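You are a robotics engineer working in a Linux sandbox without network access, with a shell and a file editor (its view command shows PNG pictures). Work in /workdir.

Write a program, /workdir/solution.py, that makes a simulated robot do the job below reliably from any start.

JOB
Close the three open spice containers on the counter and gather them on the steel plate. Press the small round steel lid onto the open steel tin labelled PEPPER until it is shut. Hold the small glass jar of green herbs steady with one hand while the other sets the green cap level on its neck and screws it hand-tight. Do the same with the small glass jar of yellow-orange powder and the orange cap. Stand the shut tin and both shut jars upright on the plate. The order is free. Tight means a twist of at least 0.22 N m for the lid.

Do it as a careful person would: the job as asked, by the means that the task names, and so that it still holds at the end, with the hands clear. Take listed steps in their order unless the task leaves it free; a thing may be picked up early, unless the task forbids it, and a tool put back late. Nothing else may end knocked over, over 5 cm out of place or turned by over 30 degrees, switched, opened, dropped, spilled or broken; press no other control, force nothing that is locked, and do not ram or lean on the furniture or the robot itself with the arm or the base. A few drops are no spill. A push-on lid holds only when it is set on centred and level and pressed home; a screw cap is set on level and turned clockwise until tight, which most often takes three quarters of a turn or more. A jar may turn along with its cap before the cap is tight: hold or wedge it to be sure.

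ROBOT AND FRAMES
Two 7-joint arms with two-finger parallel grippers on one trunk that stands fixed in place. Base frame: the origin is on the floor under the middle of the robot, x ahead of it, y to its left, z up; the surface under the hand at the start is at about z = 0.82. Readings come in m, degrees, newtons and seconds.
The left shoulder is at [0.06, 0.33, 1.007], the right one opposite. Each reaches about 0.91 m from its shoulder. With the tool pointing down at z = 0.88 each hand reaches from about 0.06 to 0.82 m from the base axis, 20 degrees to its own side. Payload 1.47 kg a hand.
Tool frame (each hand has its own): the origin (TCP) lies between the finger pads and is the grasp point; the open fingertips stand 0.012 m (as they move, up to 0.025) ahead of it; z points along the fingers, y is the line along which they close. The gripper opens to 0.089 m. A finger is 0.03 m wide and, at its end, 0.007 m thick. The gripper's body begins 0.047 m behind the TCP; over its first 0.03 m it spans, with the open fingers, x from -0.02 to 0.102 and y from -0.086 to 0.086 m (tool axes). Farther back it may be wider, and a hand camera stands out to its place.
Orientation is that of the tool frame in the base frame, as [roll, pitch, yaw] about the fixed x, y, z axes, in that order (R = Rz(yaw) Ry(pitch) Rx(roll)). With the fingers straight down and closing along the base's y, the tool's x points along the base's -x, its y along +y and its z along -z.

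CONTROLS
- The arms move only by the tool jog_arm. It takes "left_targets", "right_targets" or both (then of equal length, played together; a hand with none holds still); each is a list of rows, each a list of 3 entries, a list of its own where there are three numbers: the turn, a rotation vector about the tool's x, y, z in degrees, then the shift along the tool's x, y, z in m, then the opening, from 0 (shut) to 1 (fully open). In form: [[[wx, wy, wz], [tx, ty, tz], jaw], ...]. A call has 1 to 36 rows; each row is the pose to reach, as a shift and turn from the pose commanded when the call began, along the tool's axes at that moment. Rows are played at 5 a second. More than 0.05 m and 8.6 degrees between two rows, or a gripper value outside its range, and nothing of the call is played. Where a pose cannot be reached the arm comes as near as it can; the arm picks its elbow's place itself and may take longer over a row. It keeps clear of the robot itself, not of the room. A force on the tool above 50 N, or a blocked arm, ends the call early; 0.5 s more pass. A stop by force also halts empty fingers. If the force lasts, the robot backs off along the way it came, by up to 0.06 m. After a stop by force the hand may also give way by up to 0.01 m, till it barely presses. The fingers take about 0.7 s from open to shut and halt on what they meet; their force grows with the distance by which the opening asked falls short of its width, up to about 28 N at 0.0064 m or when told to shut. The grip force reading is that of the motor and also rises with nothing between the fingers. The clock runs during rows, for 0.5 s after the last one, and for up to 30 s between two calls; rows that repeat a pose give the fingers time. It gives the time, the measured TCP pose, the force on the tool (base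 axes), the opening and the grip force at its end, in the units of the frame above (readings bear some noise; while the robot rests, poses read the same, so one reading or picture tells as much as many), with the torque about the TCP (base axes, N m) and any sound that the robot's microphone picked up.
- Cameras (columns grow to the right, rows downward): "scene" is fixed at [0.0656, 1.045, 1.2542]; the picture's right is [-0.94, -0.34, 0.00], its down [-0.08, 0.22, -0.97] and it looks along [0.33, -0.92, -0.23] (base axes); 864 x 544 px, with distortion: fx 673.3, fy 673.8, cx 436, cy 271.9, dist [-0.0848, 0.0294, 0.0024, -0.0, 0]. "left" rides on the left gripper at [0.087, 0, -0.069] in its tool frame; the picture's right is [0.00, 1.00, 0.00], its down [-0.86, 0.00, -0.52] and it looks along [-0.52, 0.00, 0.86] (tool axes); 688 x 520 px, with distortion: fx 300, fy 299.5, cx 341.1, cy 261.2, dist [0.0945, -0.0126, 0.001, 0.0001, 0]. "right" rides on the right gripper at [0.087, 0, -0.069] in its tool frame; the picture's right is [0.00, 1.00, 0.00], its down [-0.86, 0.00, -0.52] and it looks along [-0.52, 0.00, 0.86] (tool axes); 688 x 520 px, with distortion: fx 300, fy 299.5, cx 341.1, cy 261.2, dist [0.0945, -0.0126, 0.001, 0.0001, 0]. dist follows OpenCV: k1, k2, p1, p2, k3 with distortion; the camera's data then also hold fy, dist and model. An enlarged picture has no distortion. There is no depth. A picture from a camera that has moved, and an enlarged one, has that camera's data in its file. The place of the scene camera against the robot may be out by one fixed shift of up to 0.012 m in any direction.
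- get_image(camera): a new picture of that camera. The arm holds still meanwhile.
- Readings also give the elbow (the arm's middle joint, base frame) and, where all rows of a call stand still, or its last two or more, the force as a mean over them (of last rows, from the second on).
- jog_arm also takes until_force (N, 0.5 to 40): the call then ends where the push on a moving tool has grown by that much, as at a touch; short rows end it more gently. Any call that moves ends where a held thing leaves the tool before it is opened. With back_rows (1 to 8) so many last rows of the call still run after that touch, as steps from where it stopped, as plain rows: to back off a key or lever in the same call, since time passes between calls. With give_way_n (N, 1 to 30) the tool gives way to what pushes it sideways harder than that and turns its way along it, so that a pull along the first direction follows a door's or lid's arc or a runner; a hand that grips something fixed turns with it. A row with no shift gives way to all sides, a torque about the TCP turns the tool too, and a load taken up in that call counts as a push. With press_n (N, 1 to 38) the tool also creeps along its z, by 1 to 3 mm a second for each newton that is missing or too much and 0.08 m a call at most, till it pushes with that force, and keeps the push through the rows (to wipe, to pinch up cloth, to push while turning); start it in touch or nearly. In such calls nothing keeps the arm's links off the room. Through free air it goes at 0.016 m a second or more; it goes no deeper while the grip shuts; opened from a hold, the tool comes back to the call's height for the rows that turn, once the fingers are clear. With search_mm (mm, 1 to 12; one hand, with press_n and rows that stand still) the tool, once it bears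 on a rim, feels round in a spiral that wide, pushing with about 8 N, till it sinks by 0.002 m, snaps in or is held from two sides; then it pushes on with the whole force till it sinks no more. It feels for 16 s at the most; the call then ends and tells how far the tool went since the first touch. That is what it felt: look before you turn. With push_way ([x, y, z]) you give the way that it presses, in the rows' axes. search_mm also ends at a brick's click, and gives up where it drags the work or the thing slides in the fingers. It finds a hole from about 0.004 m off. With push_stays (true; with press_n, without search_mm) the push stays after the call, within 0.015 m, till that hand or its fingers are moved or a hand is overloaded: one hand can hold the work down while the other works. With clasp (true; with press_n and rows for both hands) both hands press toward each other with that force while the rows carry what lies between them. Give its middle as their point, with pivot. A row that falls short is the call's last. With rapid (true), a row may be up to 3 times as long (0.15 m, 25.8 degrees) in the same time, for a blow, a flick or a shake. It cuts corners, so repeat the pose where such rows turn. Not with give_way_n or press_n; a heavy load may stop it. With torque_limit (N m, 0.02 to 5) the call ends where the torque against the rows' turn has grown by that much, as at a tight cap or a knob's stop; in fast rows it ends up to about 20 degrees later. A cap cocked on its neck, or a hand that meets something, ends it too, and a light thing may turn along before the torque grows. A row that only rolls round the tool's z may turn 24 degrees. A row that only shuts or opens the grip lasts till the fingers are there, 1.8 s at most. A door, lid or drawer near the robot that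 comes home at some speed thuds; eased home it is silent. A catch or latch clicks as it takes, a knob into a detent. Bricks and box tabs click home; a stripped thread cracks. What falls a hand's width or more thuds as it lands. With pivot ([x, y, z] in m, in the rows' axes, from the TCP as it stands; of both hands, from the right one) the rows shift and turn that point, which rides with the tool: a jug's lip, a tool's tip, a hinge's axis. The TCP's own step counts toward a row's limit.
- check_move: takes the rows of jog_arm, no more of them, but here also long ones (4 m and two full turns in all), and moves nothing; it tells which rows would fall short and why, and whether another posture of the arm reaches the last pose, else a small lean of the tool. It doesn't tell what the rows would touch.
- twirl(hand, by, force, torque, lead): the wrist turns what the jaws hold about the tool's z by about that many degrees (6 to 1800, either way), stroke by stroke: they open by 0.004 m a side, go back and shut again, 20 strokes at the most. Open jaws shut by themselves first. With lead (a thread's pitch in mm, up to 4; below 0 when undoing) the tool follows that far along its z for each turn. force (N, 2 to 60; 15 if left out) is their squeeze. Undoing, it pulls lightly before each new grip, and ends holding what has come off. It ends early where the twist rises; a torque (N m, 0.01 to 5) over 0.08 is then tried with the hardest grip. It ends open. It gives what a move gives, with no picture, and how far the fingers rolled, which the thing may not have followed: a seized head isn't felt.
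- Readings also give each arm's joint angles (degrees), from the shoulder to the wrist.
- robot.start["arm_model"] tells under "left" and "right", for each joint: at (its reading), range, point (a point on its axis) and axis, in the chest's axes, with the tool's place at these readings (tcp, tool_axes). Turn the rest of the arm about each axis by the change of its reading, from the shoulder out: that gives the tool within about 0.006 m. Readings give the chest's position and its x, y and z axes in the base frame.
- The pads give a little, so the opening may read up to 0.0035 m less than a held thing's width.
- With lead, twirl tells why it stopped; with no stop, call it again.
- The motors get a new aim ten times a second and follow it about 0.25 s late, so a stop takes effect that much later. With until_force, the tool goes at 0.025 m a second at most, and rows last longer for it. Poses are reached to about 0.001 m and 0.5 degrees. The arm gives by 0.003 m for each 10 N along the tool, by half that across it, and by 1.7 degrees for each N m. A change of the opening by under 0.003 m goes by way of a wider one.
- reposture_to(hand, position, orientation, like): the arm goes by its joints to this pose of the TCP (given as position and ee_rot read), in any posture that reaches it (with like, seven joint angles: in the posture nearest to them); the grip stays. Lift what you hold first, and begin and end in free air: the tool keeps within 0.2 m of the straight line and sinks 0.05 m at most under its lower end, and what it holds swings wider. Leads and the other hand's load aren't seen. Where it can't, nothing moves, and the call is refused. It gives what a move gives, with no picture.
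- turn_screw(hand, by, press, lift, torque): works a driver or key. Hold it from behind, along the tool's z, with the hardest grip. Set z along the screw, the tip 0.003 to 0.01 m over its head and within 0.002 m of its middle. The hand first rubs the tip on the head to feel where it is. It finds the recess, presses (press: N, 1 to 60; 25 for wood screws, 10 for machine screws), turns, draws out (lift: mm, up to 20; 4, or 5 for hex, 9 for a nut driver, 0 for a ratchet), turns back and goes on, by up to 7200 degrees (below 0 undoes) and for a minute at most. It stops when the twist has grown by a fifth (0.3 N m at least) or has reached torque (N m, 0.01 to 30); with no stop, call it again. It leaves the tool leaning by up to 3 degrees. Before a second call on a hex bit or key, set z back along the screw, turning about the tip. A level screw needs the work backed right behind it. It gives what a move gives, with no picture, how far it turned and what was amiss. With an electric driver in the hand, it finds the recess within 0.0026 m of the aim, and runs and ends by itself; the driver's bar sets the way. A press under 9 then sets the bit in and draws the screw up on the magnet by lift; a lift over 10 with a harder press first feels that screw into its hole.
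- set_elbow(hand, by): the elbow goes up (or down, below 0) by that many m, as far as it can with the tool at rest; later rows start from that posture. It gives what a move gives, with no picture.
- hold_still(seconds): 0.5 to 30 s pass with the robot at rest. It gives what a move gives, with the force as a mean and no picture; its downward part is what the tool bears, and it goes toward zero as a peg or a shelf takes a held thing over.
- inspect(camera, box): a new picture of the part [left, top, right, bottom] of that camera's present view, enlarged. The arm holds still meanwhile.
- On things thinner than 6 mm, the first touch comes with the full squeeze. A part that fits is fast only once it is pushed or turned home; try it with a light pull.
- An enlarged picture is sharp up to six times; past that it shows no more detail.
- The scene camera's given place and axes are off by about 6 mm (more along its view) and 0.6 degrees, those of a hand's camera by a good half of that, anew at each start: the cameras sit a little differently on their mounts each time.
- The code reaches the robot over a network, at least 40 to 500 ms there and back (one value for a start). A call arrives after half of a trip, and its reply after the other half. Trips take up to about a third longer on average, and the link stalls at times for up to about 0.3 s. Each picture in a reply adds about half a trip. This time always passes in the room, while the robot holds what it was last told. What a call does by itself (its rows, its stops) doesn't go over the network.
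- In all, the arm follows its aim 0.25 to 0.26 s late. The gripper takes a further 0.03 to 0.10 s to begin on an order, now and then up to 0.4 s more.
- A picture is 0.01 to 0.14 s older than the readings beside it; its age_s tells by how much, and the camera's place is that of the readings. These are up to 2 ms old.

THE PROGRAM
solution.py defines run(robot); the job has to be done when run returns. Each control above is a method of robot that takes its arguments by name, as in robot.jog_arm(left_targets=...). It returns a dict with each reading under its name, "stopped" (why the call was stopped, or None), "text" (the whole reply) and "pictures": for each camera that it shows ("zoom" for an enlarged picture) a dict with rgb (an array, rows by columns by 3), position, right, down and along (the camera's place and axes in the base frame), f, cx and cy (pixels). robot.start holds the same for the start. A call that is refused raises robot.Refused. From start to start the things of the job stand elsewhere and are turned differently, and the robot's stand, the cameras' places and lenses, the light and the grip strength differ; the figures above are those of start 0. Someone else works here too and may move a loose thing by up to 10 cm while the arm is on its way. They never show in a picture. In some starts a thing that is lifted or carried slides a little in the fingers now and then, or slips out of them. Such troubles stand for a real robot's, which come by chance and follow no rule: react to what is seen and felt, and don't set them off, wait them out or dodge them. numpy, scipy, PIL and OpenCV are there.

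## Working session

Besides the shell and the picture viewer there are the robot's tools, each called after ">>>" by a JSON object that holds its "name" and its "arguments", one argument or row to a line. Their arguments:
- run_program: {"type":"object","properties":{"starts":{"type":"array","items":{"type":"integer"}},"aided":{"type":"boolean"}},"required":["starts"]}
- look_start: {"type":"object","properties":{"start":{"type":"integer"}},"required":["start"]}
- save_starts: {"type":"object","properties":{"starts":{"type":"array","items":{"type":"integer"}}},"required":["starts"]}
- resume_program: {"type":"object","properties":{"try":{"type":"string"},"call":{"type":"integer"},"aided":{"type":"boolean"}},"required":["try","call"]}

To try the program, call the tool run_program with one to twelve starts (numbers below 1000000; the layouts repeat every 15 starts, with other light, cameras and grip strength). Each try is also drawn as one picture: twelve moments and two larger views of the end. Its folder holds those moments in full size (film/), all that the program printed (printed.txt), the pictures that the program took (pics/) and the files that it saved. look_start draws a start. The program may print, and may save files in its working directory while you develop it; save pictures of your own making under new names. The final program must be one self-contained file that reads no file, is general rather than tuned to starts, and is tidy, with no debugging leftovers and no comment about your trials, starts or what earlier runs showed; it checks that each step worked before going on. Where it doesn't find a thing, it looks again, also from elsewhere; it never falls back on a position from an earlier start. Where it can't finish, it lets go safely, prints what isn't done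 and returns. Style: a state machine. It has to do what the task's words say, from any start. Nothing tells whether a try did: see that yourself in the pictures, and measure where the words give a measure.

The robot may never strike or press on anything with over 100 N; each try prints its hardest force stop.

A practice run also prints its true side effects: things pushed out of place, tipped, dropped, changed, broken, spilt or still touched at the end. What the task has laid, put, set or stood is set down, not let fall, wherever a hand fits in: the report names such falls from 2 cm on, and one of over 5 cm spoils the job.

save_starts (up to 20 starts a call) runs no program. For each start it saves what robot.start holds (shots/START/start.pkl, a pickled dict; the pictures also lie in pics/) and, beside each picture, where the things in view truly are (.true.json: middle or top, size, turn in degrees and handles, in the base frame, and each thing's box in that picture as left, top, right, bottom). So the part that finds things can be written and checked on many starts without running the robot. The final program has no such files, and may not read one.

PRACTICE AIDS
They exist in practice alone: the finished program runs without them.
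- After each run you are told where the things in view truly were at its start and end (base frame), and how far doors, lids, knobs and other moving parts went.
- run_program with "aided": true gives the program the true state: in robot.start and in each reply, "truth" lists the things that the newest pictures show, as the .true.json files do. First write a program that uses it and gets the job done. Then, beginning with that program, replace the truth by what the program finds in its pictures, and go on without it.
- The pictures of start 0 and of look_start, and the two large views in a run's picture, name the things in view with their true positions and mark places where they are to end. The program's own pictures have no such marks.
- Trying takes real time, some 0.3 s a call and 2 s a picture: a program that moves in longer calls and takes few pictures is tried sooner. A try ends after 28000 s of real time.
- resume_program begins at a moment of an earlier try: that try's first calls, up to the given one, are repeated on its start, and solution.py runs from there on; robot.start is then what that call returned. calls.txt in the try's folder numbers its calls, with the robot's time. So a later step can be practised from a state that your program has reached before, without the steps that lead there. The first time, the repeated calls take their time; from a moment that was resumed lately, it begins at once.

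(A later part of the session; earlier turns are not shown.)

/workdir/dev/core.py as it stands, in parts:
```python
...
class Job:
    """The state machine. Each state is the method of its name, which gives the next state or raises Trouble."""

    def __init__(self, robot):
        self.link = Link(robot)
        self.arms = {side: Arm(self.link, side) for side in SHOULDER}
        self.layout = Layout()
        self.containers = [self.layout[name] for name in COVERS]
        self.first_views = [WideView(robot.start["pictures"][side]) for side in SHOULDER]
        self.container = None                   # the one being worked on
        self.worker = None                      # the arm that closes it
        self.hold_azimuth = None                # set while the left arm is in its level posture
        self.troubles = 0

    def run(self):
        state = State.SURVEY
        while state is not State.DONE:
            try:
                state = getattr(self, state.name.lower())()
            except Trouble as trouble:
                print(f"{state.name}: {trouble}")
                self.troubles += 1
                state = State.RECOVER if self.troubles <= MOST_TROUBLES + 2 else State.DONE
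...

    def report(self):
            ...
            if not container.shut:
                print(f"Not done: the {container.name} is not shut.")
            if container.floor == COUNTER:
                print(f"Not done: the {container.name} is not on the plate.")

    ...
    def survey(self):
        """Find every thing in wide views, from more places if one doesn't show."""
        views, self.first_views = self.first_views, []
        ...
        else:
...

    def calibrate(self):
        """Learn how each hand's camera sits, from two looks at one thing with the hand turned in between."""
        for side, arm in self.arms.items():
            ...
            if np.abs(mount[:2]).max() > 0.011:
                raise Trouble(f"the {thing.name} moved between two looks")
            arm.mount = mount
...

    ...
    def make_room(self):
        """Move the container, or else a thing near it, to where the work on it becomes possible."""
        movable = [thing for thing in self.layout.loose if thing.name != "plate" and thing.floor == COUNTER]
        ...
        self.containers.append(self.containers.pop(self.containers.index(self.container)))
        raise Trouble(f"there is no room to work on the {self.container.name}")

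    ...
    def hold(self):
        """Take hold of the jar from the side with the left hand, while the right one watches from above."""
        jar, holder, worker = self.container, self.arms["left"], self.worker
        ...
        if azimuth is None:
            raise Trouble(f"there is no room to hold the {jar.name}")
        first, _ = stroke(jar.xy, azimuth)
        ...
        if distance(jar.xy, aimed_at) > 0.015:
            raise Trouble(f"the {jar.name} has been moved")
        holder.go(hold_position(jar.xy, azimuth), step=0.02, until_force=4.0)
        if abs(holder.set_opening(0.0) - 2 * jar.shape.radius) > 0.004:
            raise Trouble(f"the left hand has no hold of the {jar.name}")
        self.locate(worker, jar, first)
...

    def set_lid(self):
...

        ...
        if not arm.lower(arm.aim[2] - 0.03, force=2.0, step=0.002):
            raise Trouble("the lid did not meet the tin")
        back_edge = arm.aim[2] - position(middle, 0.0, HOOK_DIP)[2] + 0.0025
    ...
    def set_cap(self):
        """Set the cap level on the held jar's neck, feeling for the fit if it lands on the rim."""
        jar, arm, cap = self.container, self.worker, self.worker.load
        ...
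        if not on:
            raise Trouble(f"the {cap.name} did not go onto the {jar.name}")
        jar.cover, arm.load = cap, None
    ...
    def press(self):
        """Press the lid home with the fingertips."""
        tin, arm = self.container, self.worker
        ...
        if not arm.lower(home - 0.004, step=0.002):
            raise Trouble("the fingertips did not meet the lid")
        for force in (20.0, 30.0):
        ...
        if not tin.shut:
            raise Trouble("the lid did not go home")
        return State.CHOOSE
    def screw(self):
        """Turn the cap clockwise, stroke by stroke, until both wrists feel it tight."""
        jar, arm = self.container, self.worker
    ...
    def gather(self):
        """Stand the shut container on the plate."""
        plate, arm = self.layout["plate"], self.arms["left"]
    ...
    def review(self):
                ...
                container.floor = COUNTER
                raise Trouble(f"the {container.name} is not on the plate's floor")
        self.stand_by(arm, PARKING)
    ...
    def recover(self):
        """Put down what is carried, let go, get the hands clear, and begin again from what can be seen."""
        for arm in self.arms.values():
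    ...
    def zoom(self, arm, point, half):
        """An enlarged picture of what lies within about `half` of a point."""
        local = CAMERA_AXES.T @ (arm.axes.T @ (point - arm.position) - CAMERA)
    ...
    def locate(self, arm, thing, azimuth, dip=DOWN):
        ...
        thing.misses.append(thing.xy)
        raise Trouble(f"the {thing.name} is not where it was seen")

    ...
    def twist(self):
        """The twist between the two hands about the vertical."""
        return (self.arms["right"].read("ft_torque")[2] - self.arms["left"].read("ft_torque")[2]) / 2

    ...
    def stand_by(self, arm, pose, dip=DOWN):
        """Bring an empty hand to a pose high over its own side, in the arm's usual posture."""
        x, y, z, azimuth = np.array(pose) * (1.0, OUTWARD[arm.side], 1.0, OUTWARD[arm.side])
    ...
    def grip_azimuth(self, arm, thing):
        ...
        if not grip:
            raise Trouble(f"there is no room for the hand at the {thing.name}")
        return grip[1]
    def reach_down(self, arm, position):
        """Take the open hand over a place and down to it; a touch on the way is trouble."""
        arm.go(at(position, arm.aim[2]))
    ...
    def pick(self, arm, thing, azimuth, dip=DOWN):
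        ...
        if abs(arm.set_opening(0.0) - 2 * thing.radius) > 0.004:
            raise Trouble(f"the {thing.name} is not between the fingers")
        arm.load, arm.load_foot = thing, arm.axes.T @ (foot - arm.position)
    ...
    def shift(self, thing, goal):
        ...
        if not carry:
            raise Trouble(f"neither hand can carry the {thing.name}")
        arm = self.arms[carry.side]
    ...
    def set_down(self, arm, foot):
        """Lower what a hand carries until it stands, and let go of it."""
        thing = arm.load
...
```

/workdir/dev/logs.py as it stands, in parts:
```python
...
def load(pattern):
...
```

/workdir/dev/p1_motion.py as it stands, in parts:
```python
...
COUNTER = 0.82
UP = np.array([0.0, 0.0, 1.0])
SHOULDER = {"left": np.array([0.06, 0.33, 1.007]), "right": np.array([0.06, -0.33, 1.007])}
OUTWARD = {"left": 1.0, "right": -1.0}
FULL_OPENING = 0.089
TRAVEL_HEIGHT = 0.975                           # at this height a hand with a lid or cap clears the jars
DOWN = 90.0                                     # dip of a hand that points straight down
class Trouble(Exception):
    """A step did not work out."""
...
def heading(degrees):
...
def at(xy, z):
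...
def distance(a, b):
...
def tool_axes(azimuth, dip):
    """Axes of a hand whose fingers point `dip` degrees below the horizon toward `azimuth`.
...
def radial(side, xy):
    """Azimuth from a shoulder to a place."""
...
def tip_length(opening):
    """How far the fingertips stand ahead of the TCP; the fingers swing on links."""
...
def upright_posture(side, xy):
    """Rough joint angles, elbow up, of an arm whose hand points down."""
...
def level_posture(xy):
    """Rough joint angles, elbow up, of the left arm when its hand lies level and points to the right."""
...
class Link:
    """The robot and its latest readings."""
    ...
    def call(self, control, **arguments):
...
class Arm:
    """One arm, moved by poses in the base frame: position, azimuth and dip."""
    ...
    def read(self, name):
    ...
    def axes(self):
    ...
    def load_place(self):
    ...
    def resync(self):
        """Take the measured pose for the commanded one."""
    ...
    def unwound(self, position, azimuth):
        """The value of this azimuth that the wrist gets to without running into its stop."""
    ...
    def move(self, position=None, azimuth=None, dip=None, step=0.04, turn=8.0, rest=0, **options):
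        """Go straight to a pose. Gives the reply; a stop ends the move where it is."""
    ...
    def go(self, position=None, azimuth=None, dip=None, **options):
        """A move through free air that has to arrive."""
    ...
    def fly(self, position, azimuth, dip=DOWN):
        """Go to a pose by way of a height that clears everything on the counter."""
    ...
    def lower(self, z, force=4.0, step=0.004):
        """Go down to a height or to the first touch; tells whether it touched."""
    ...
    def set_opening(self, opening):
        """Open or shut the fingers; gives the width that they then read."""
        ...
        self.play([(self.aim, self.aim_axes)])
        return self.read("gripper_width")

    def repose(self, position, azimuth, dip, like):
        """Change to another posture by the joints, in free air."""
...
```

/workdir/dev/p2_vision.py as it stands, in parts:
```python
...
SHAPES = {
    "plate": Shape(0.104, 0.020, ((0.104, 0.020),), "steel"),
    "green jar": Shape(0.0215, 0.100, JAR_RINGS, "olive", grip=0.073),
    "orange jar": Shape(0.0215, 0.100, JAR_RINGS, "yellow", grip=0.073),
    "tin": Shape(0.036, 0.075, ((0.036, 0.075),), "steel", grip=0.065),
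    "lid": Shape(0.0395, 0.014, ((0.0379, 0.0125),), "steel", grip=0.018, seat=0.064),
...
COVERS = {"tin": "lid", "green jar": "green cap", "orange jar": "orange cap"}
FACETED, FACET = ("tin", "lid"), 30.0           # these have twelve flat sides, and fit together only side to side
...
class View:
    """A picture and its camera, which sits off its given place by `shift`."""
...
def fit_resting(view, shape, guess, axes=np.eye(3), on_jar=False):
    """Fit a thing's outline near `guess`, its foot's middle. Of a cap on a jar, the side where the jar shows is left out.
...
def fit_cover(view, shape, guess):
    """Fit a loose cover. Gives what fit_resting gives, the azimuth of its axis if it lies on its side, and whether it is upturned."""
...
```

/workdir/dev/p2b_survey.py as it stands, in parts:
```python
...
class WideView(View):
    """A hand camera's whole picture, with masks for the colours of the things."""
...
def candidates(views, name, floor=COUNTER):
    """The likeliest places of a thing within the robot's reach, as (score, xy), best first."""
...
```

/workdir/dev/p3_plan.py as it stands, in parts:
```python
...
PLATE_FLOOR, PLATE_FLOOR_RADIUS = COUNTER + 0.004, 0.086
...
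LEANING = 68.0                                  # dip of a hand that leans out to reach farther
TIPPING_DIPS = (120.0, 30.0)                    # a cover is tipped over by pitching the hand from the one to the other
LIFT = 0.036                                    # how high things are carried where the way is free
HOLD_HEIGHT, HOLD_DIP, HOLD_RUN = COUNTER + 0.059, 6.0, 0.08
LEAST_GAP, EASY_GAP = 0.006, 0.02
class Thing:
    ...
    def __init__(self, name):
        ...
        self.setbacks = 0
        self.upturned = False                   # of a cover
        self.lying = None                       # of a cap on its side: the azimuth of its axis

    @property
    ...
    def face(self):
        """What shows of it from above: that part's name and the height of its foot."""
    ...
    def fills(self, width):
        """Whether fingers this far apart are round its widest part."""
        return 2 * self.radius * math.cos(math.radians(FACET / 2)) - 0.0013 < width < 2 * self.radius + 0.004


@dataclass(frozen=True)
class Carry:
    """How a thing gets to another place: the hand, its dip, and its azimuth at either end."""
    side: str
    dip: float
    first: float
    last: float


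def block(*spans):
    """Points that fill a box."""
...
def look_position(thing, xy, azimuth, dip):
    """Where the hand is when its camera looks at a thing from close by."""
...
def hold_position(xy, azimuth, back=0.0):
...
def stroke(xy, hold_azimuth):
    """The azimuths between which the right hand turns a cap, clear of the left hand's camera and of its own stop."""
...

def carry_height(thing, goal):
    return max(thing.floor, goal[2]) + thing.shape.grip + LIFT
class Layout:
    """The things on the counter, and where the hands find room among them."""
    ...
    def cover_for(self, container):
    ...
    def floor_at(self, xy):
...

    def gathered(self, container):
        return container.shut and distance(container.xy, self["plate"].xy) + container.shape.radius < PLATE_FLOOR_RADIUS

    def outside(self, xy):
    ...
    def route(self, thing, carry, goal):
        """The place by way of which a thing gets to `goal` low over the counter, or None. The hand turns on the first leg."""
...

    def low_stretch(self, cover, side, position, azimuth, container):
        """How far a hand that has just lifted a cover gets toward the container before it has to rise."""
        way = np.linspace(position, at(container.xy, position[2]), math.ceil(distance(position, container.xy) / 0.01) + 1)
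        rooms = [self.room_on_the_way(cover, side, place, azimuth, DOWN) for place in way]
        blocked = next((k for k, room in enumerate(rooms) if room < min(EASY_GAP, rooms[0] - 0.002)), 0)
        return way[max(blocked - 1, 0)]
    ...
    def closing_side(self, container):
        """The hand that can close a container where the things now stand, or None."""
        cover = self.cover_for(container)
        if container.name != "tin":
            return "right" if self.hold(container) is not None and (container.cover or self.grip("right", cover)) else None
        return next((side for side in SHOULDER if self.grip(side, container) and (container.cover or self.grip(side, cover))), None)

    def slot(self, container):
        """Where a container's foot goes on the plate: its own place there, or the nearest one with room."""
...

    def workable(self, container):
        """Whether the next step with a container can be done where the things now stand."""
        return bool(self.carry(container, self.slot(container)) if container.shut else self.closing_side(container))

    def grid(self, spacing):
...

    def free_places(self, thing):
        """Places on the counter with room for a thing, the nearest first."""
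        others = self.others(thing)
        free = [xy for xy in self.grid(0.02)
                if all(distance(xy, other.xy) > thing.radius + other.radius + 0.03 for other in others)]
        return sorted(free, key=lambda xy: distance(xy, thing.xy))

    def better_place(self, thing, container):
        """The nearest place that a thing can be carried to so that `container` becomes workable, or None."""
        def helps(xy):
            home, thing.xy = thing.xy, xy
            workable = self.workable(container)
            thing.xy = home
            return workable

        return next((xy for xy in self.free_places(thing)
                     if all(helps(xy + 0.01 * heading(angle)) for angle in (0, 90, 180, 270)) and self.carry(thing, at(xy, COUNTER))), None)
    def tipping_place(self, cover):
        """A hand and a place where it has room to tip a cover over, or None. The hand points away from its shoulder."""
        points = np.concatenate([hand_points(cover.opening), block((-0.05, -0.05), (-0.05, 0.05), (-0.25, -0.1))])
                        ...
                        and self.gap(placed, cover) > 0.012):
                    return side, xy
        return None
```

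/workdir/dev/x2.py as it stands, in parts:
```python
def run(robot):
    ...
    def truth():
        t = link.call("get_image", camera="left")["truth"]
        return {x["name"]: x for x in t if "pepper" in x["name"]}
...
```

```bash
cd /workdir/runs; cat 015_start2/trace.txt | cut -c1-170 | grep -v "^     call" | head -90; cat 015_start12/trace.txt | cut -c1-200 | grep -v "^\[" | head -90
```

```text
SURVEY call 0 t 0.0 
   identify {'plate': [0.643, 0.04], 'green jar': [0.444, -0.12], 'orange jar': [0.384, -0.501], 'tin': [0.394, 0.009], 'lid': [0.453, 0.221], 'green cap': [0.503, -0.019
CALIBRATE call 6 t 10.1 
   locate call 13 l lid/lid az 44 dip 90 xy [0.4538 0.2213] moved 0.7 rise -2.5 shown 0.98 ERR [3.8 1.3] z 0.827 tilt 0
   locate call 18 l lid/lid az -75 dip 90 xy [0.4499 0.2165] moved 6.2 rise -2.3 shown 1.00 ERR [-0.1 -3.5] z 0.827 tilt 0
   locate call 27 r orange cap/orange cap az 73 dip 90 xy [ 0.532  -0.2164] moved 2.3 rise 5.9 shown 0.91 ERR [2.  3.6] z 0.829 tilt 0
   locate call 32 r orange cap/orange cap az -46 dip 90 xy [ 0.5332 -0.2224] moved 6.1 rise 5.5 shown 1.00 ERR [ 3.2 -2.4] z 0.829 tilt 0
CHOOSE call 33 t 53.6 
FETCH call 36 t 59.8 tin
   locate call 40 l lid/lid az -16 dip 90 xy [0.4502 0.2202] moved 3.7 rise -0.3 shown 0.99 ERR [0.2 0.2] z 0.827 tilt 0
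   load call 46 lid w 0.0764 slid [ 0.2  0.4 -0.8] tilt 0
SET_LID call 46 t 76.6 tin
  TROUBLE the left hand was stopped in row 4 (left hand): the held thing left the tool; the commanded pose is now the measured one call 47 {'left': ([0.4517, 0.2187, 0.99
RECOVER call 47 t 79.6 tin
SURVEY call 53 t 88.8 tin
   identify {'plate': [0.642, 0.038], 'green jar': [0.447, -0.117], 'orange jar': [0.385, -0.499], 'tin': [0.397, 0.004], 'lid': [0.468, 0.337], 'green cap': [0.504, -0.0
CALIBRATE call 59 t 94.9 tin
CHOOSE call 59 t 94.9 tin
FETCH call 61 t 102.3 tin
   locate call 65 l lid/lid az 1 dip 90 xy [0.4665 0.3392] moved 2.7 rise 2.6 shown 1.00 ERR [-0.5  0.2] z 0.827 tilt 180
   load call 71 lid w 0.0765 slid [-0.1 -0.1 -0.5] tilt 179
SET_LID call 71 t 120.1 tin
   locate call 78 l tin/tin az -34 dip 90 xy [0.3952 0.0054] moved 2.7 rise -0.2 shown 1.00 ERR [0.2 0.4] z 0.857 tilt 0
   load call 79 lid w 0.0765 slid [ 0.   0.3 -0.3] tilt 179
  TROUBLE the lid does not go onto the tin call 133 {'left': ([0.4188, -0.0454, 0.9118], [18.1, 14.5, 30.4, 110.4, -8.6, 57.6, -45.5]), 'right': ([0.3598, -0.5, 1.1498], 
RECOVER call 133 t 231.0 tin
   load call 139 lid w 0.0765 slid [-0.2  0.2 -0.7] tilt 179
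SURVEY call 149 t 260.1 tin
   identify {'plate': [0.641, 0.038], 'green jar': [0.447, -0.119], 'orange jar': [0.386, -0.504], 'tin': [0.398, 0.004], 'lid': [0.465, 0.338], 'green cap': [0.502, -0.0
CALIBRATE call 155 t 267.1 tin
CHOOSE call 155 t 267.1 tin
FETCH call 157 t 274.0 tin
   locate call 161 l lid/lid az 1 dip 90 xy [0.4648 0.3412] moved 2.7 rise 2.6 shown 1.00 ERR [-0.2  0.2] z 0.827 tilt 180
   load call 167 lid w 0.0766 slid [-0.3  0.2 -0.4] tilt 180
SET_LID call 167 t 290.6 tin
   locate call 170 l tin/tin az -34 dip 90 xy [0.3953 0.0051] moved 2.9 rise -0.1 shown 1.00 ERR [0.3 0.1] z 0.857 tilt 0
   load call 171 lid w 0.0766 slid [0.2 0.1 0.1] tilt 179
  TROUBLE the lid does not go onto the tin call 225 {'left': ([0.4176, -0.0461, 0.9129], [18.1, 14.3, 30.7, 110.6, -8.9, 57.5, -45.0]), 'right': ([0.3599, -0.5002, 1.1502
RECOVER call 225 t 396.3 tin
   load call 229 lid w 0.0766 slid [-3.9 -0.1 -0.1] tilt 179
SURVEY call 237 t 422.2 tin
   identify {'plate': [0.642, 0.038], 'green jar': [0.447, -0.122], 'orange jar': [0.385, -0.504], 'tin': [0.398, 0.004], 'lid': [0.463, 0.338], 'green cap': [0.502, -0.0
CALIBRATE call 243 t 427.7 tin
CHOOSE call 243 t 427.7 tin
FETCH call 245 t 436.8 tin
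   locate call 251 l lid/lid az 1 dip 90 xy [0.4617 0.3408] moved 2.9 rise 2.6 shown 1.00 ERR [-0.3 -0.2] z 0.827 tilt 180
   load call 259 lid w 0.076 slid [ 0.6  0.6 -0.3] tilt 180
SET_LID call 259 t 458.3 tin
   locate call 264 l tin/tin az -34 dip 90 xy [0.3956 0.0054] moved 2.9 rise -0.5 shown 1.00 ERR [0.6 0.4] z 0.857 tilt 0
   load call 265 lid w 0.076 slid [ 0.4  0.2 -0.7] tilt 179
  TROUBLE the lid does not go onto the tin call 319 {'left': ([0.4199, -0.0478, 0.9121], [18.1, 14.9, 30.8, 110.0, -9.3, 57.6, -44.5]), 'right': ([0.3603, -0.5, 1.1502], 
RECOVER call 319 t 569.2 tin
   load call 323 lid w 0.076 slid [ 0.3  0.  -0.1] tilt 180
SURVEY call 331 t 593.9 tin
   identify {'plate': [0.642, 0.038], 'green jar': [0.446, -0.117], 'orange jar': [0.385, -0.504], 'tin': [0.397, 0.003], 'lid': [0.463, 0.338], 'green cap': [0.504, -0.0
CALIBRATE call 337 t 600.7 tin
CHOOSE call 337 t 600.7 tin
FETCH call 339 t 608.6 tin
   locate call 343 l lid/lid az 1 dip 90 xy [0.4632 0.3413] moved 2.8 rise 2.4 shown 1.00 ERR [0.2 0.3] z 0.827 tilt 180
   load call 349 lid w 0.0764 slid [ 0.8  0.1 -0.2] tilt 180
SET_LID call 349 t 625.3 tin
   locate call 354 l tin/tin az -34 dip 90 xy [0.3956 0.005 ] moved 2.7 rise -0.2 shown 1.00 ERR [ 0.6 -0. ] z 0.857 tilt 0
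   load call 355 lid w 0.0764 slid [ 0.1  0.3 -0.2] tilt 180
  TROUBLE the lid does not go onto the tin call 411 {'left': ([0.4197, -0.0458, 0.9124], [17.9, 14.2, 30.6, 110.8, -8.6, 56.9, -45.6]), 'right': ([0.3597, -0.4999, 1.1496
RECOVER call 411 t 737.3 tin
   load call 417 lid w 0.0758 slid [-5.7 -0.4 -0.5] tilt 180
SURVEY call 425 t 765.7 tin
   identify {'plate': [0.641, 0.038], 'green jar': [0.447, -0.118], 'orange jar': [0.386, -0.505], 'tin': [0.399, 0.003], 'lid': [0.458, 0.34], 'green cap': [0.503, -0.02
CALIBRATE call 431 t 772.5 tin
CHOOSE call 431 t 772.5 tin
FETCH call 433 t 780.6 tin
   locate call 437 l lid/lid az 1 dip 90 xy [0.4561 0.3425] moved 3.1 rise 2.8 shown 1.00 ERR [0.1 0.5] z 0.827 tilt 180
   load call 443 lid w 0.0765 slid [0.3 0.1 0.2] tilt 179
SET_LID call 443 t 797.2 tin
   locate call 446 l tin/tin az -34 dip 90 xy [0.3958 0.0047] moved 3.9 rise -0.3 shown 1.00 ERR [-0.2  0.7] z 0.857 tilt 0
   load call 447 lid w 0.0765 slid [ 0.4 -0.1 -0.2] tilt 179
  TROUBLE the lid does not go onto the tin call 501 {'left': ([0.4189, -0.048, 0.9124], [18.1, 14.5, 30.7, 110.4, -8.9, 57.1, -44.9]), 'right': ([0.3602, -0.4996, 1.1497]
RECOVER call 501 t 903.6 tin
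   load call 505 lid w 0.0762 slid [-0.2  0.8 -1. ] tilt 180
SURVEY call 513 t 929.6 tin
   identify {'plate': [0.642, 0.038], 'green jar': [0.448, -0.122], 'orange jar': [0.387, -0.504], 'tin': [0.398, 0.003], 'lid': [0.458, 0.34], 'green cap': [0.503, -0.02
CALIBRATE call 519 t 935.0 tin
CHOOSE call 519 t 935.0 tin
FETCH call 521 t 942.1 tin
   locate call 525 l lid/lid az 1 dip 90 xy [0.4563 0.3423] moved 2.9 rise 2.4 shown 1.00 ERR [0.3 0.3] z 0.827 tilt 180
   load call 535 lid w 0.0763 slid [ 0.2  0.1 -0.1] tilt 180
SET_LID call 535 t 963.3 tin
   locate call 538 l tin/tin az -34 dip 90 xy [0.3961 0.0047] moved 3.0 rise -0.3 shown 1.00 ERR [ 0.1 -0.3] z 0.857 tilt 0
   load call 539 lid w 0.0763 slid [ 0.6 -1.  -0.3] tilt 180
  TROUBLE the lid does not go onto the tin call 592 {'left': ([0.4179, -0.0458, 0.9164], [18.5, 14.2, 30.3, 109.9, -8.9, 58.5, -45.3]), 'right': ([0.3598, -0.4999, 1.1495
SURVEY call 0 t 0.0 
   identify {'plate': [0.638, 0.039], 'green jar': [0.551, -0.144], 'orange jar': [0.42, -0.171], 'tin': [0.423, 0.087], 'lid': [0.45, 0.218], 'green cap': [0.499, -0.022], 'orange cap': [0.528, -0.22
CALIBRATE call 6 t 9.7 
   locate call 14 l lid/lid az 44 dip 90 xy [0.4511 0.2189] moved 1.6 rise 1.6 shown 1.00 ERR [ 1.1 -1.1] z 0.827 tilt 0
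   locate call 21 l lid/lid az -76 dip 90 xy [0.449  0.2198] moved 2.4 rise 1.8 shown 1.00 ERR [-1.  -0.2] z 0.827 tilt 0
   locate call 28 r orange cap/orange cap az 73 dip 90 xy [ 0.526  -0.2227] moved 3.0 rise -3.4 shown 0.90 ERR [-4.  -2.7] z 0.829 tilt 0
   locate call 34 r orange cap/orange cap az -47 dip 90 xy [ 0.5305 -0.2141] moved 9.6 rise -2.8 shown 0.96 ERR [0.5 5.9] z 0.829 tilt 0
CHOOSE call 35 t 47.5 
FETCH call 38 t 52.5 tin
   locate call 44 l lid/lid az -46 dip 90 xy [0.4504 0.2202] moved 1.5 rise 0.1 shown 1.00 ERR [0.4 0.2] z 0.827 tilt 0
   load call 54 lid w 0.0763 slid [-0.1 -0.4 -0.2] tilt 0
SET_LID call 54 t 73.1 tin
   locate call 57 l tin/tin az -34 dip 90 xy [0.4233 0.0892] moved 2.0 rise 0.4 shown 1.00 ERR [0.3 0.2] z 0.857 tilt 0
   load call 58 lid w 0.0763 slid [ 0.2  0.1 -0. ] tilt 0
     call 61 jog_arm left [0.4172, 0.0934, 0.9112] F [-0.9, 0.5, -0.2] w 0.0763 stopped in row 11 (left hand): the force on the tool changed by as much as was asked; the commanded pose now lies on the
     call 63 jog_arm left [0.4262, 0.0879, 0.9127] F [0.0, 0.2, 0.8] w 0.0763 stopped in row 7 (left hand): the force on the tool changed by as much as was asked; the commanded pose now lies on the ro
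     call 65 jog_arm left [0.4265, 0.0881, 0.912] F [-0.9, -0.7, 0.4] w 0.0763 stopped in row 5 (left hand): the force on the tool changed by as much as was asked; the commanded pose now lies on the r
     call 68 jog_arm left [0.4288, 0.0851, 0.9033] F [-0.1, 0.5, 0.6] w 0.0763 stopped in row 5 (left hand): the force on the tool changed by as much as was asked; the commanded pose now lies on the r
PRESS call 69 t 94.9 tin
   locate call 72 l tin/lid az -34 dip 90 xy [0.4293 0.0854] moved 0.5 rise 1.0 shown 1.00 ERR [0.3 0.4] z 0.857 tilt 0
     call 77 jog_arm left [0.4291, 0.0845, 0.9247] F [0.2, -0.3, 1.1] w 0.0263 stopped in row 9 (left hand): the force on the tool changed by as much as was asked; the commanded pose now lies on the r
     call 78 jog_arm left [0.4298, 0.0838, 0.923] F [-6.9, 3.5, 19.2] w 0.0273  ['heard: snap']
CHOOSE call 81 t 109.6 tin
GATHER call 81 t 109.6 tin
   locate call 83 l plate/plate az -27 dip 68 xy [0.6401 0.0399] moved 2.6 rise 1.6 shown 1.00 ERR [ 0.1 -0.1] z 0.83 tilt 0
   locate call 88 l tin/lid az -34 dip 90 xy [0.4295 0.0849] moved 0.5 rise -0.1 shown 1.00 ERR [ 0.5 -0.1] z 0.857 tilt 0
   load call 98 tin w 0.078 slid [-0.2  0.3 -0.2] tilt 0
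   load call 103 tin w 0.078 slid [-0.2  0.6 -0. ] tilt 0
     call 106 jog_arm left [0.6413, 0.0774, 0.8893] F [-0.9, -0.2, 0.5] w 0.078 stopped in row 12 (left hand): the force on the tool changed by as much as was asked; the commanded pose now lies on the
SURVEY call 108 t 142.3 tin
   identify {'plate': [0.64, 0.04], 'green jar': [0.555, -0.144], 'orange jar': [0.427, -0.17], 'tin': [0.641, 0.077], 'green cap': [0.501, -0.021], 'orange cap': [0.531, -0.22]} []
CALIBRATE call 115 t 148.9 tin
CHOOSE call 115 t 148.9 tin
MAKE_ROOM call 115 t 148.9 green jar
   locate call 122 r green jar/green jar az 31 dip 90 xy [ 0.5544 -0.1448] moved 1.2 rise -1.7 shown 0.83 ERR [0.4 0.2] z 0.87 tilt 0
   load call 128 green jar w 0.0424 slid [-0.9 -0.  -0.1] tilt 0
   load call 132 green jar w 0.0424 slid [-0.7 -0.4 -0.9] tilt 0
     call 135 jog_arm right [0.5393, -0.142, 0.8931] F [-1.0, -0.3, 0.0] w 0.0424 stopped in row 11 (right hand): the force on the tool changed by as much as was asked; the commanded pose now lies on 
CHOOSE call 137 t 180.1 green jar
FETCH call 137 t 180.1 green jar
   locate call 143 r green cap/green cap az 35 dip 90 xy [ 0.5008 -0.0198] moved 1.7 rise -2.2 shown 1.00 ERR [0.8 0.2] z 0.829 tilt 0
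   load call 149 green cap w 0.0388 slid [-1.1  0.2 -0.9] tilt 0
HOLD call 149 t 195.4 green jar
   locate call 158 r green jar/green jar az -25 dip 90 xy [ 0.5395 -0.1414] moved 0.4 rise -2.4 shown 0.83 ERR [0.5 0.6] z 0.87 tilt 0
   locate call 162 r green jar/green jar az -25 dip 90 xy [ 0.5393 -0.1419] moved 0.5 rise -3.9 shown 0.61 ERR [0.3 0.1] z 0.87 tilt 0
SET_CAP call 162 t 219.9 green jar
   load call 163 green cap w 0.0388 slid [-1.4 -0.2 -0.7] tilt 0
     call 166 jog_arm right [0.5416, -0.1436, 0.9459] F [0.1, 0.5, 1.4] w 0.0388 stopped in row 9 (right hand): the force on the tool changed by as much as was asked; the commanded pose now lies on th
     call 167 jog_arm right [0.5396, -0.1423, 0.9342] F [-0.4, -0.6, 1.3] w 0.0388 stopped in row 4 (right hand): it sank and bears again, or is held from two sides; the commanded pose is now the meas
SCREW call 167 t 231.7 green jar
GATHER call 211 t 297.1 green jar
   locate call 215 l plate/plate az -27 dip 68 xy [0.6401 0.0402] moved 0.1 rise 1.5 shown 0.99 ERR [0.1 0.2] z 0.83 tilt 0
   locate call 220 l green jar/green cap az -35 dip 68 xy [ 0.5379 -0.1418] moved 1.4 rise -7.5 shown 0.98 ERR [-0.1  0.2] z 0.87 tilt 0
   load call 228 green jar w 0.0384 slid [-9.5 -0.6 26. ] tilt 0
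   load call 231 green jar w 0.0381 slid [-9.6  0.2 26.1] tilt 0
     call 234 jog_arm left [0.6774, 0.0089, 0.9206] F [-0.8, 0.1, 0.5] w 0.0381 stopped in row 2 (left hand): the force on the tool changed by as much as was asked; the commanded pose now lies on the 
SURVEY call 236 t 332.1 green jar
   identify {'plate': [0.669, 0.13], 'green jar': [0.677, 0.009], 'orange jar': [0.423, -0.173], 'tin': [0.641, 0.077], 'orange cap': [0.531, -0.22]} []
CALIBRATE call 243 t 339.0 green jar
CHOOSE call 243 t 339.0 green jar
FETCH call 245 t 344.7 orange jar
   locate call 253 r orange cap/orange cap az 33 dip 90 xy [ 0.5306 -0.2197] moved 0.3 rise -0.1 shown 0.99 ERR [0.6 0.3] z 0.829 tilt 0
   load call 261 orange cap w 0.0388 slid [-0.2  0.3 -0.4] tilt 0
HOLD call 261 t 364.5 orange jar
   locate call 270 r orange jar/orange jar az -49 dip 90 xy [ 0.4225 -0.1737] moved 0.8 rise -1.1 shown 0.81 ERR [0.5 0.3] z 0.87 tilt 0
   locate call 274 r orange jar/orange jar az -49 dip 90 xy [ 0.4224 -0.1724] moved 1.3 rise -11.0 shown 0.77 ERR [0.4 1.6] z 0.87 tilt 0
SET_CAP call 274 t 389.6 orange jar
   load call 275 orange cap w 0.0388 slid [-0.6 -0.5  0.2] tilt 0
     call 278 jog_arm right [0.4211, -0.1728, 0.9475] F [0.8, 0.6, 0.5] w 0.0388 stopped in row 7 (right hand): the force on the tool changed by as much as was asked; the commanded pose now lies on th
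     call 279 jog_arm right [0.4227, -0.1744, 0.9361] F [-0.5, 0.2, 1.3] w 0.0388 stopped in row 4 (right hand): it sank and bears again, or is held from two sides; the commanded pose is now the measu
SCREW call 279 t 400.1 orange jar
MAKE_ROOM call 326 t 467.5 orange jar
  TROUBLE there is no room to work on the orange jar call 326 {'left': ([0.3599, 0.5005, 1.1503], [-27.2, -23.3, -1.7, 109.5, -0.6, 93.8, -13.9]), 'right': ([0.4026, -0.291, 1.0487], [-7.7, -26.9, 11.
RECOVER call 326 t 467.5 orange jar
SURVEY call 330 t 477.8 orange jar
   identify {'plate': [0.669, 0.13], 'green jar': [0.677, 0.009], 'orange jar': [0.424, -0.173], 'tin': [0.641, 0.077]} []
CALIBRATE call 336 t 482.5 orange jar
CHOOSE call 336 t 482.5 orange jar
MAKE_ROOM call 336 t 482.5 orange jar
  TROUBLE there is no room to work on the orange jar call 336 {'left': ([0.46, 0.1899, 1.1998], [1.3, -27.2, 16.3, 112.0, 0.1, 70.3, 17.4]), 'right': ([0.46, -0.1899, 1.1996], [1.6, -26.9, 16.1, 111.7
RECOVER call 336 t 482.5 orange jar
SURVEY call 342 t 495.5 orange jar
   identify {'plate': [0.67, 0.13], 'green jar': [0.677, 0.009], 'orange jar': [0.425, -0.176], 'tin': [0.641, 0.077]} []
CALIBRATE call 348 t 500.2 orange jar
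CHOOSE call 348 t 500.2 orange jar
MAKE_ROOM call 348 t 500.2 orange jar
  TROUBLE there is no room to work on the orange jar call 348 {'left': ([0.4598, 0.1897, 1.2002], [1.4, -27.1, 16.2, 111.9, 0.0, 70.4, 17.6]), 'right': ([0.4599, -0.1898, 1.2003], [1.5, -27.2, 16.1, 1
RECOVER call 348 t 500.2 orange jar
SURVEY call 354 t 514.7 orange jar
   identify {'plate': [0.67, 0.13], 'green jar': [0.677, 0.009], 'orange jar': [0.425, -0.173], 'tin': [0.641, 0.077]} []
```

```bash
cd /workdir/dev; cat > p4_job.py <<'EOF'


# ---------------------------------------------------------------- the job

VANTAGES = ((0.46, 0.19, 1.20, 0.0), (0.46, 0.38, 1.18, -10.0), (0.54, 0.13, 1.12, -15.0), (0.36, 0.15, 1.22, 20.0))
PARKING = (0.36, 0.50, 1.15, 15.0)              # x, y, z and azimuth of the left hand; the right one mirrors them
SURVEY_DIP = 65.0
CAMERA = np.array([0.087, 0.0, -0.069])
CAMERA_AXES = np.array([[0.0, 1.0, 0.0], [-0.8564, 0.0, -0.5163], [-0.5163, 0.0, 0.8564]]).T
LEAST_LIKENESS = 0.36
HIGH_CARRY = COUNTER + 0.21                     # at this height a hand with a jar clears the other jar
HOOK_DIP = 82.0
THREAD_PITCH = 0.004
TIGHT, TIGHT_ENOUGH = 0.33, 0.25                # twist aimed for, and the least that will do where the grip slips first
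MOST_SETBACKS, MOST_TROUBLES = 8, 20            # with one container, and in all


class State(Enum):
    SURVEY = auto()
    CALIBRATE = auto()
    CHOOSE = auto()
    MAKE_ROOM = auto()
    TAKE_OFF = auto()
    TURN_OVER = auto()
    GAUGE = auto()
    FETCH = auto()
    SET_LID = auto()
    PRESS = auto()
    HOLD = auto()
    SET_CAP = auto()
    SCREW = auto()
    GATHER = auto()
    REVIEW = auto()
    RECOVER = auto()
    DONE = auto()


class Job:
    """The state machine. Each state is the method of its name, which gives the next state or raises Trouble."""

    def __init__(self, robot):
        self.link = Link(robot)
        self.arms = {side: Arm(self.link, side) for side in SHOULDER}
        self.layout = Layout()
        self.containers = [self.layout[name] for name in COVERS]
        self.first_views = [WideView(robot.start["pictures"][side]) for side in SHOULDER]
        self.container = self.cover = None      # the ones being worked on
        self.worker = None                      # the arm that fits them together
        self.flats = None                       # the azimuth at which the fingers meet flat sides of the tin
        self.hold_azimuth = None                # set while the left arm is in its level posture
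        self.troubles = 0

    def run(self):
        state = State.SURVEY
        while state is not State.DONE:
            try:
                state = getattr(self, state.name.lower())()
            except Trouble as trouble:
                print(f"{state.name}: {trouble}")
                self.troubles += 1
                if self.container:
                    self.container.setbacks += 1
                state = State.RECOVER if self.troubles <= MOST_TROUBLES + 2 else State.DONE
        self.report()

    def report(self):
        for container in self.containers:
            if not container.shut:
                print(f"Not done: the {container.name} is not shut.")
            if not self.layout.on_plate(container):
                print(f"Not done: the {container.name} is not on the plate.")

    # ------------------------------------------------------------ states

    def survey(self):
        """Find every thing in wide views, from more places if one doesn't show."""
        views, self.first_views = self.first_views, []
        for vantage in VANTAGES:
            for arm in self.arms.values():
                self.stand_by(arm, vantage, SURVEY_DIP)
            views += [self.wide_view(arm) for arm in self.arms.values()]
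            if self.identify(views):
                break
        for thing in self.layout.apart:
            if thing.xy is None:
                raise Trouble(f"cannot see the {thing.name}")
        if self.layout.area is None:
            places = [thing.xy for thing in self.layout.apart]
            self.layout.area = np.min(places, 0), np.max(places, 0)
        return State.CALIBRATE

    def calibrate(self):
        """Learn how each hand's camera sits, from two looks at one thing with the hand turned in between."""
        for side, arm in self.arms.items():
            if arm.mount is not None:
                continue
            thing = min(map(self.layout.cover_for, self.containers), key=lambda cover: distance(cover.xy, SHOULDER[side]))
            self.make_way(arm)
            shots = []
            for roll in (60.0, -60.0):
                self.locate(arm, thing, radial(side, thing.xy) + roll)
                shots.append((self.close_picture(arm, thing), arm.axes, thing.xy))
            mount = np.zeros(3)
            for _ in range(2):
                (first, first_rise, _), (second, second_rise, _) = (
                    fit_resting(View(picture, axes @ mount), thing.shape, at(xy, thing.floor)) for picture, axes, xy in shots)
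                mount[:2] += np.linalg.solve((shots[0][1] - shots[1][1])[:2, :2], second - first)
                mount[2] += (first_rise + second_rise) / 2
            if np.abs(mount[:2]).max() > 0.011:
                raise Trouble(f"the {thing.name} moved between two looks")
            arm.mount = mount
        return State.CHOOSE

    def choose(self):
        """Pick the next step. A container that gives trouble waits till the others have had their turn."""
        pending = [container for container in self.containers
                   if not self.layout.gathered(container) and container.setbacks < MOST_SETBACKS]
        if not pending:
            self.container = None
            return State.REVIEW
        self.container = container = min(pending, key=lambda container: container.setbacks // 2)
        self.cover = cover = self.layout.cover_for(container)
        for thing in (container, cover):
            if thing.lost:
                raise Trouble(f"cannot see the {thing.name}")
        if not container.cover and cover.floor > PLATE_FLOOR:
            return State.TAKE_OFF
        if self.layout.hindrances(container):
            return State.MAKE_ROOM
        if container.shut:
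            return State.GATHER
        if cover.upturned or cover.lying is not None:
            return State.TURN_OVER
        self.worker = self.arms[self.layout.closing_side(container)[1]]
        self.make_way(self.worker)
        if container.name == "tin":
            return State.PRESS if container.cover else State.GAUGE
        return State.HOLD if container.cover else State.FETCH

    def make_room(self):
        """Move the container, or else a thing near it, to where the work on it becomes possible."""
        movable = [thing for thing in self.layout.others(self.layout["plate"]) if not thing.lost]
        for thing in sorted(movable, key=lambda thing: (self.layout.gathered(thing), distance(thing.xy, self.container.xy))):
            place = self.layout.better_place(thing, self.container)
            if place is not None:
                self.shift(thing, at(place, COUNTER))
                return State.CHOOSE
        raise Trouble(f"there is no room to work on the {self.container.name}")

    def take_off(self):
        """Put a cover that lies loose on top of its container back on the counter."""
        for place in self.layout.free_places(self.cover):
            if self.layout.carry(self.cover, at(place, COUNTER)):
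                self.shift(self.cover, at(place, COUNTER))
                return State.SURVEY
        raise Trouble(f"neither hand can take the {self.cover.name} off")

    def turn_over(self):
        """Right a cover that lies on its side or upside down, by quarter turns at a place with room for them."""
        cover, (side, place) = self.cover, self.layout.tipping_place(self.cover)
        if side is None:
            raise Trouble(f"there is no room to turn the {cover.name} over")
        arm = self.arms[side]
        self.make_way(arm)
        self.approach(arm, cover)
        self.pick(arm, cover)
        self.transport(arm, at(place, COUNTER), radial(side, place))
        self.set_down(arm, at(place, COUNTER))
        if cover.upturned:
            self.quarter_turn(arm, cover, flat=True)
        self.quarter_turn(arm, cover, flat=False)
        cover.upturned, cover.lying = False, None
        arm.fly(at(place, TRAVEL_HEIGHT), arm.azimuth)
        return State.SURVEY

    def gauge(self):
        """Feel how the flat sides of the tin stand."""
        tin, arm = self.container, self.worker
        self.approach(arm, tin)
        self.reach_down(arm, at(tin.xy, tin.floor + tin.shape.grip))
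        self.flats = self.feel_flats(arm, tin)
        return State.FETCH

    def fetch(self):
        """Pick up the container's lid or cap, if it lies the right way up."""
        self.approach(self.worker, self.cover)
        if self.cover.upturned or self.cover.lying is not None:
            return State.CHOOSE
        self.pick(self.worker, self.cover)
        return State.SET_LID if self.container.name == "tin" else State.HOLD

    def set_lid(self):
        """Set the lid on the tin, flat side to flat side. It is a close fit: its back edge is hooked over the rim and
        drawn snug, and then it is levelled; where it jams, it is twisted a little for the next try."""
        tin, arm = self.container, self.worker
        flats = nearest_flats(self.flats, self.grip_azimuth(arm, tin))
        self.carry_low(arm, tin.xy)
        self.locate(arm, tin, flats)
        self.check_load(arm)

        def position(middle, back_edge, azimuth, dip):
            return at(middle, back_edge + tin.radius * math.cos(math.radians(dip))) - tool_axes(azimuth, dip) @ arm.load_foot

        middle, draw = tin.xy - 0.008 * heading(flats), 0.012
        hooked = position(middle, tin.top, flats, HOOK_DIP)
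        arm.go(at(hooked, arm.aim[2]), dip=HOOK_DIP)
        arm.go(hooked + 0.012 * UP, step=0.02)
        if not arm.lower(hooked[2] - 0.02, force=2.0, step=0.002):
            raise Trouble("the lid did not meet the tin")
        back_edge = tin.top + arm.aim[2] - hooked[2] + 0.0025
        for azimuth in flats + np.array([0.0, 0.0, 2.5, -2.5, 5.0, -5.0]):
            middle = middle + draw * heading(azimuth)
            arm.move(position(middle, back_edge, azimuth, HOOK_DIP), azimuth, HOOK_DIP, step=0.002, turn=3.0)
            level = position(middle + 0.002 * heading(azimuth), back_edge, azimuth, DOWN)
            arm.move(level, dip=DOWN, turn=1.0, until_force=3.0)
            on = arm.dip > DOWN - 1.5 and arm.lower(level[2] - 0.014, force=3.0, step=0.002) and arm.aim[2] < level[2] - 0.0035
            self.check_load(arm)
            middle, draw = arm.load_place[:2], 0.002
            if on:
                tin.cover, tin.xy, arm.load = self.cover, middle, None
                arm.set_opening(FULL_OPENING)
                return State.PRESS
        raise Trouble("the lid does not go onto the tin")

    def press(self):
        """Press the lid home with the fingertips."""
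        tin, arm = self.container, self.worker
        self.approach(arm, tin)
        arm.set_opening(0.027)
        home = tin.top + tip_length(0.027)
        arm.go(at(tin.xy, arm.aim[2]))
        arm.go(at(tin.xy, home + 0.015))
        if not arm.lower(home - 0.004, step=0.002):
            raise Trouble("the fingertips did not meet the lid")
        snapped = any("snap" in arm.move(press_n=force, rest=6)["text"] for force in (20.0, 30.0))
        tin.shut = snapped or arm.position[2] < home + 0.001
        if not tin.shut:
            tin.lose_cover()
            raise Trouble("the lid did not go home")
        arm.rise()
        return State.CHOOSE

    def hold(self):
        """Take hold of the jar from the side with the left hand, while the right one watches from above."""
        jar, holder, worker = self.container, self.arms["left"], self.worker
        azimuth = self.layout.hold(jar)
        if azimuth is None:
            raise Trouble(f"there is no room to hold the {jar.name}")
        first, _ = stroke(jar.xy, azimuth)
        aside = jar.xy + 0.17 * heading(azimuth)
        if not (worker.load and self.carry_low(worker, aside)):
            worker.fly(at(aside, TRAVEL_HEIGHT), first)
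        ready, aimed_at = hold_position(jar.xy, azimuth, HOLD_RUN), jar.xy
        self.hold_azimuth = azimuth
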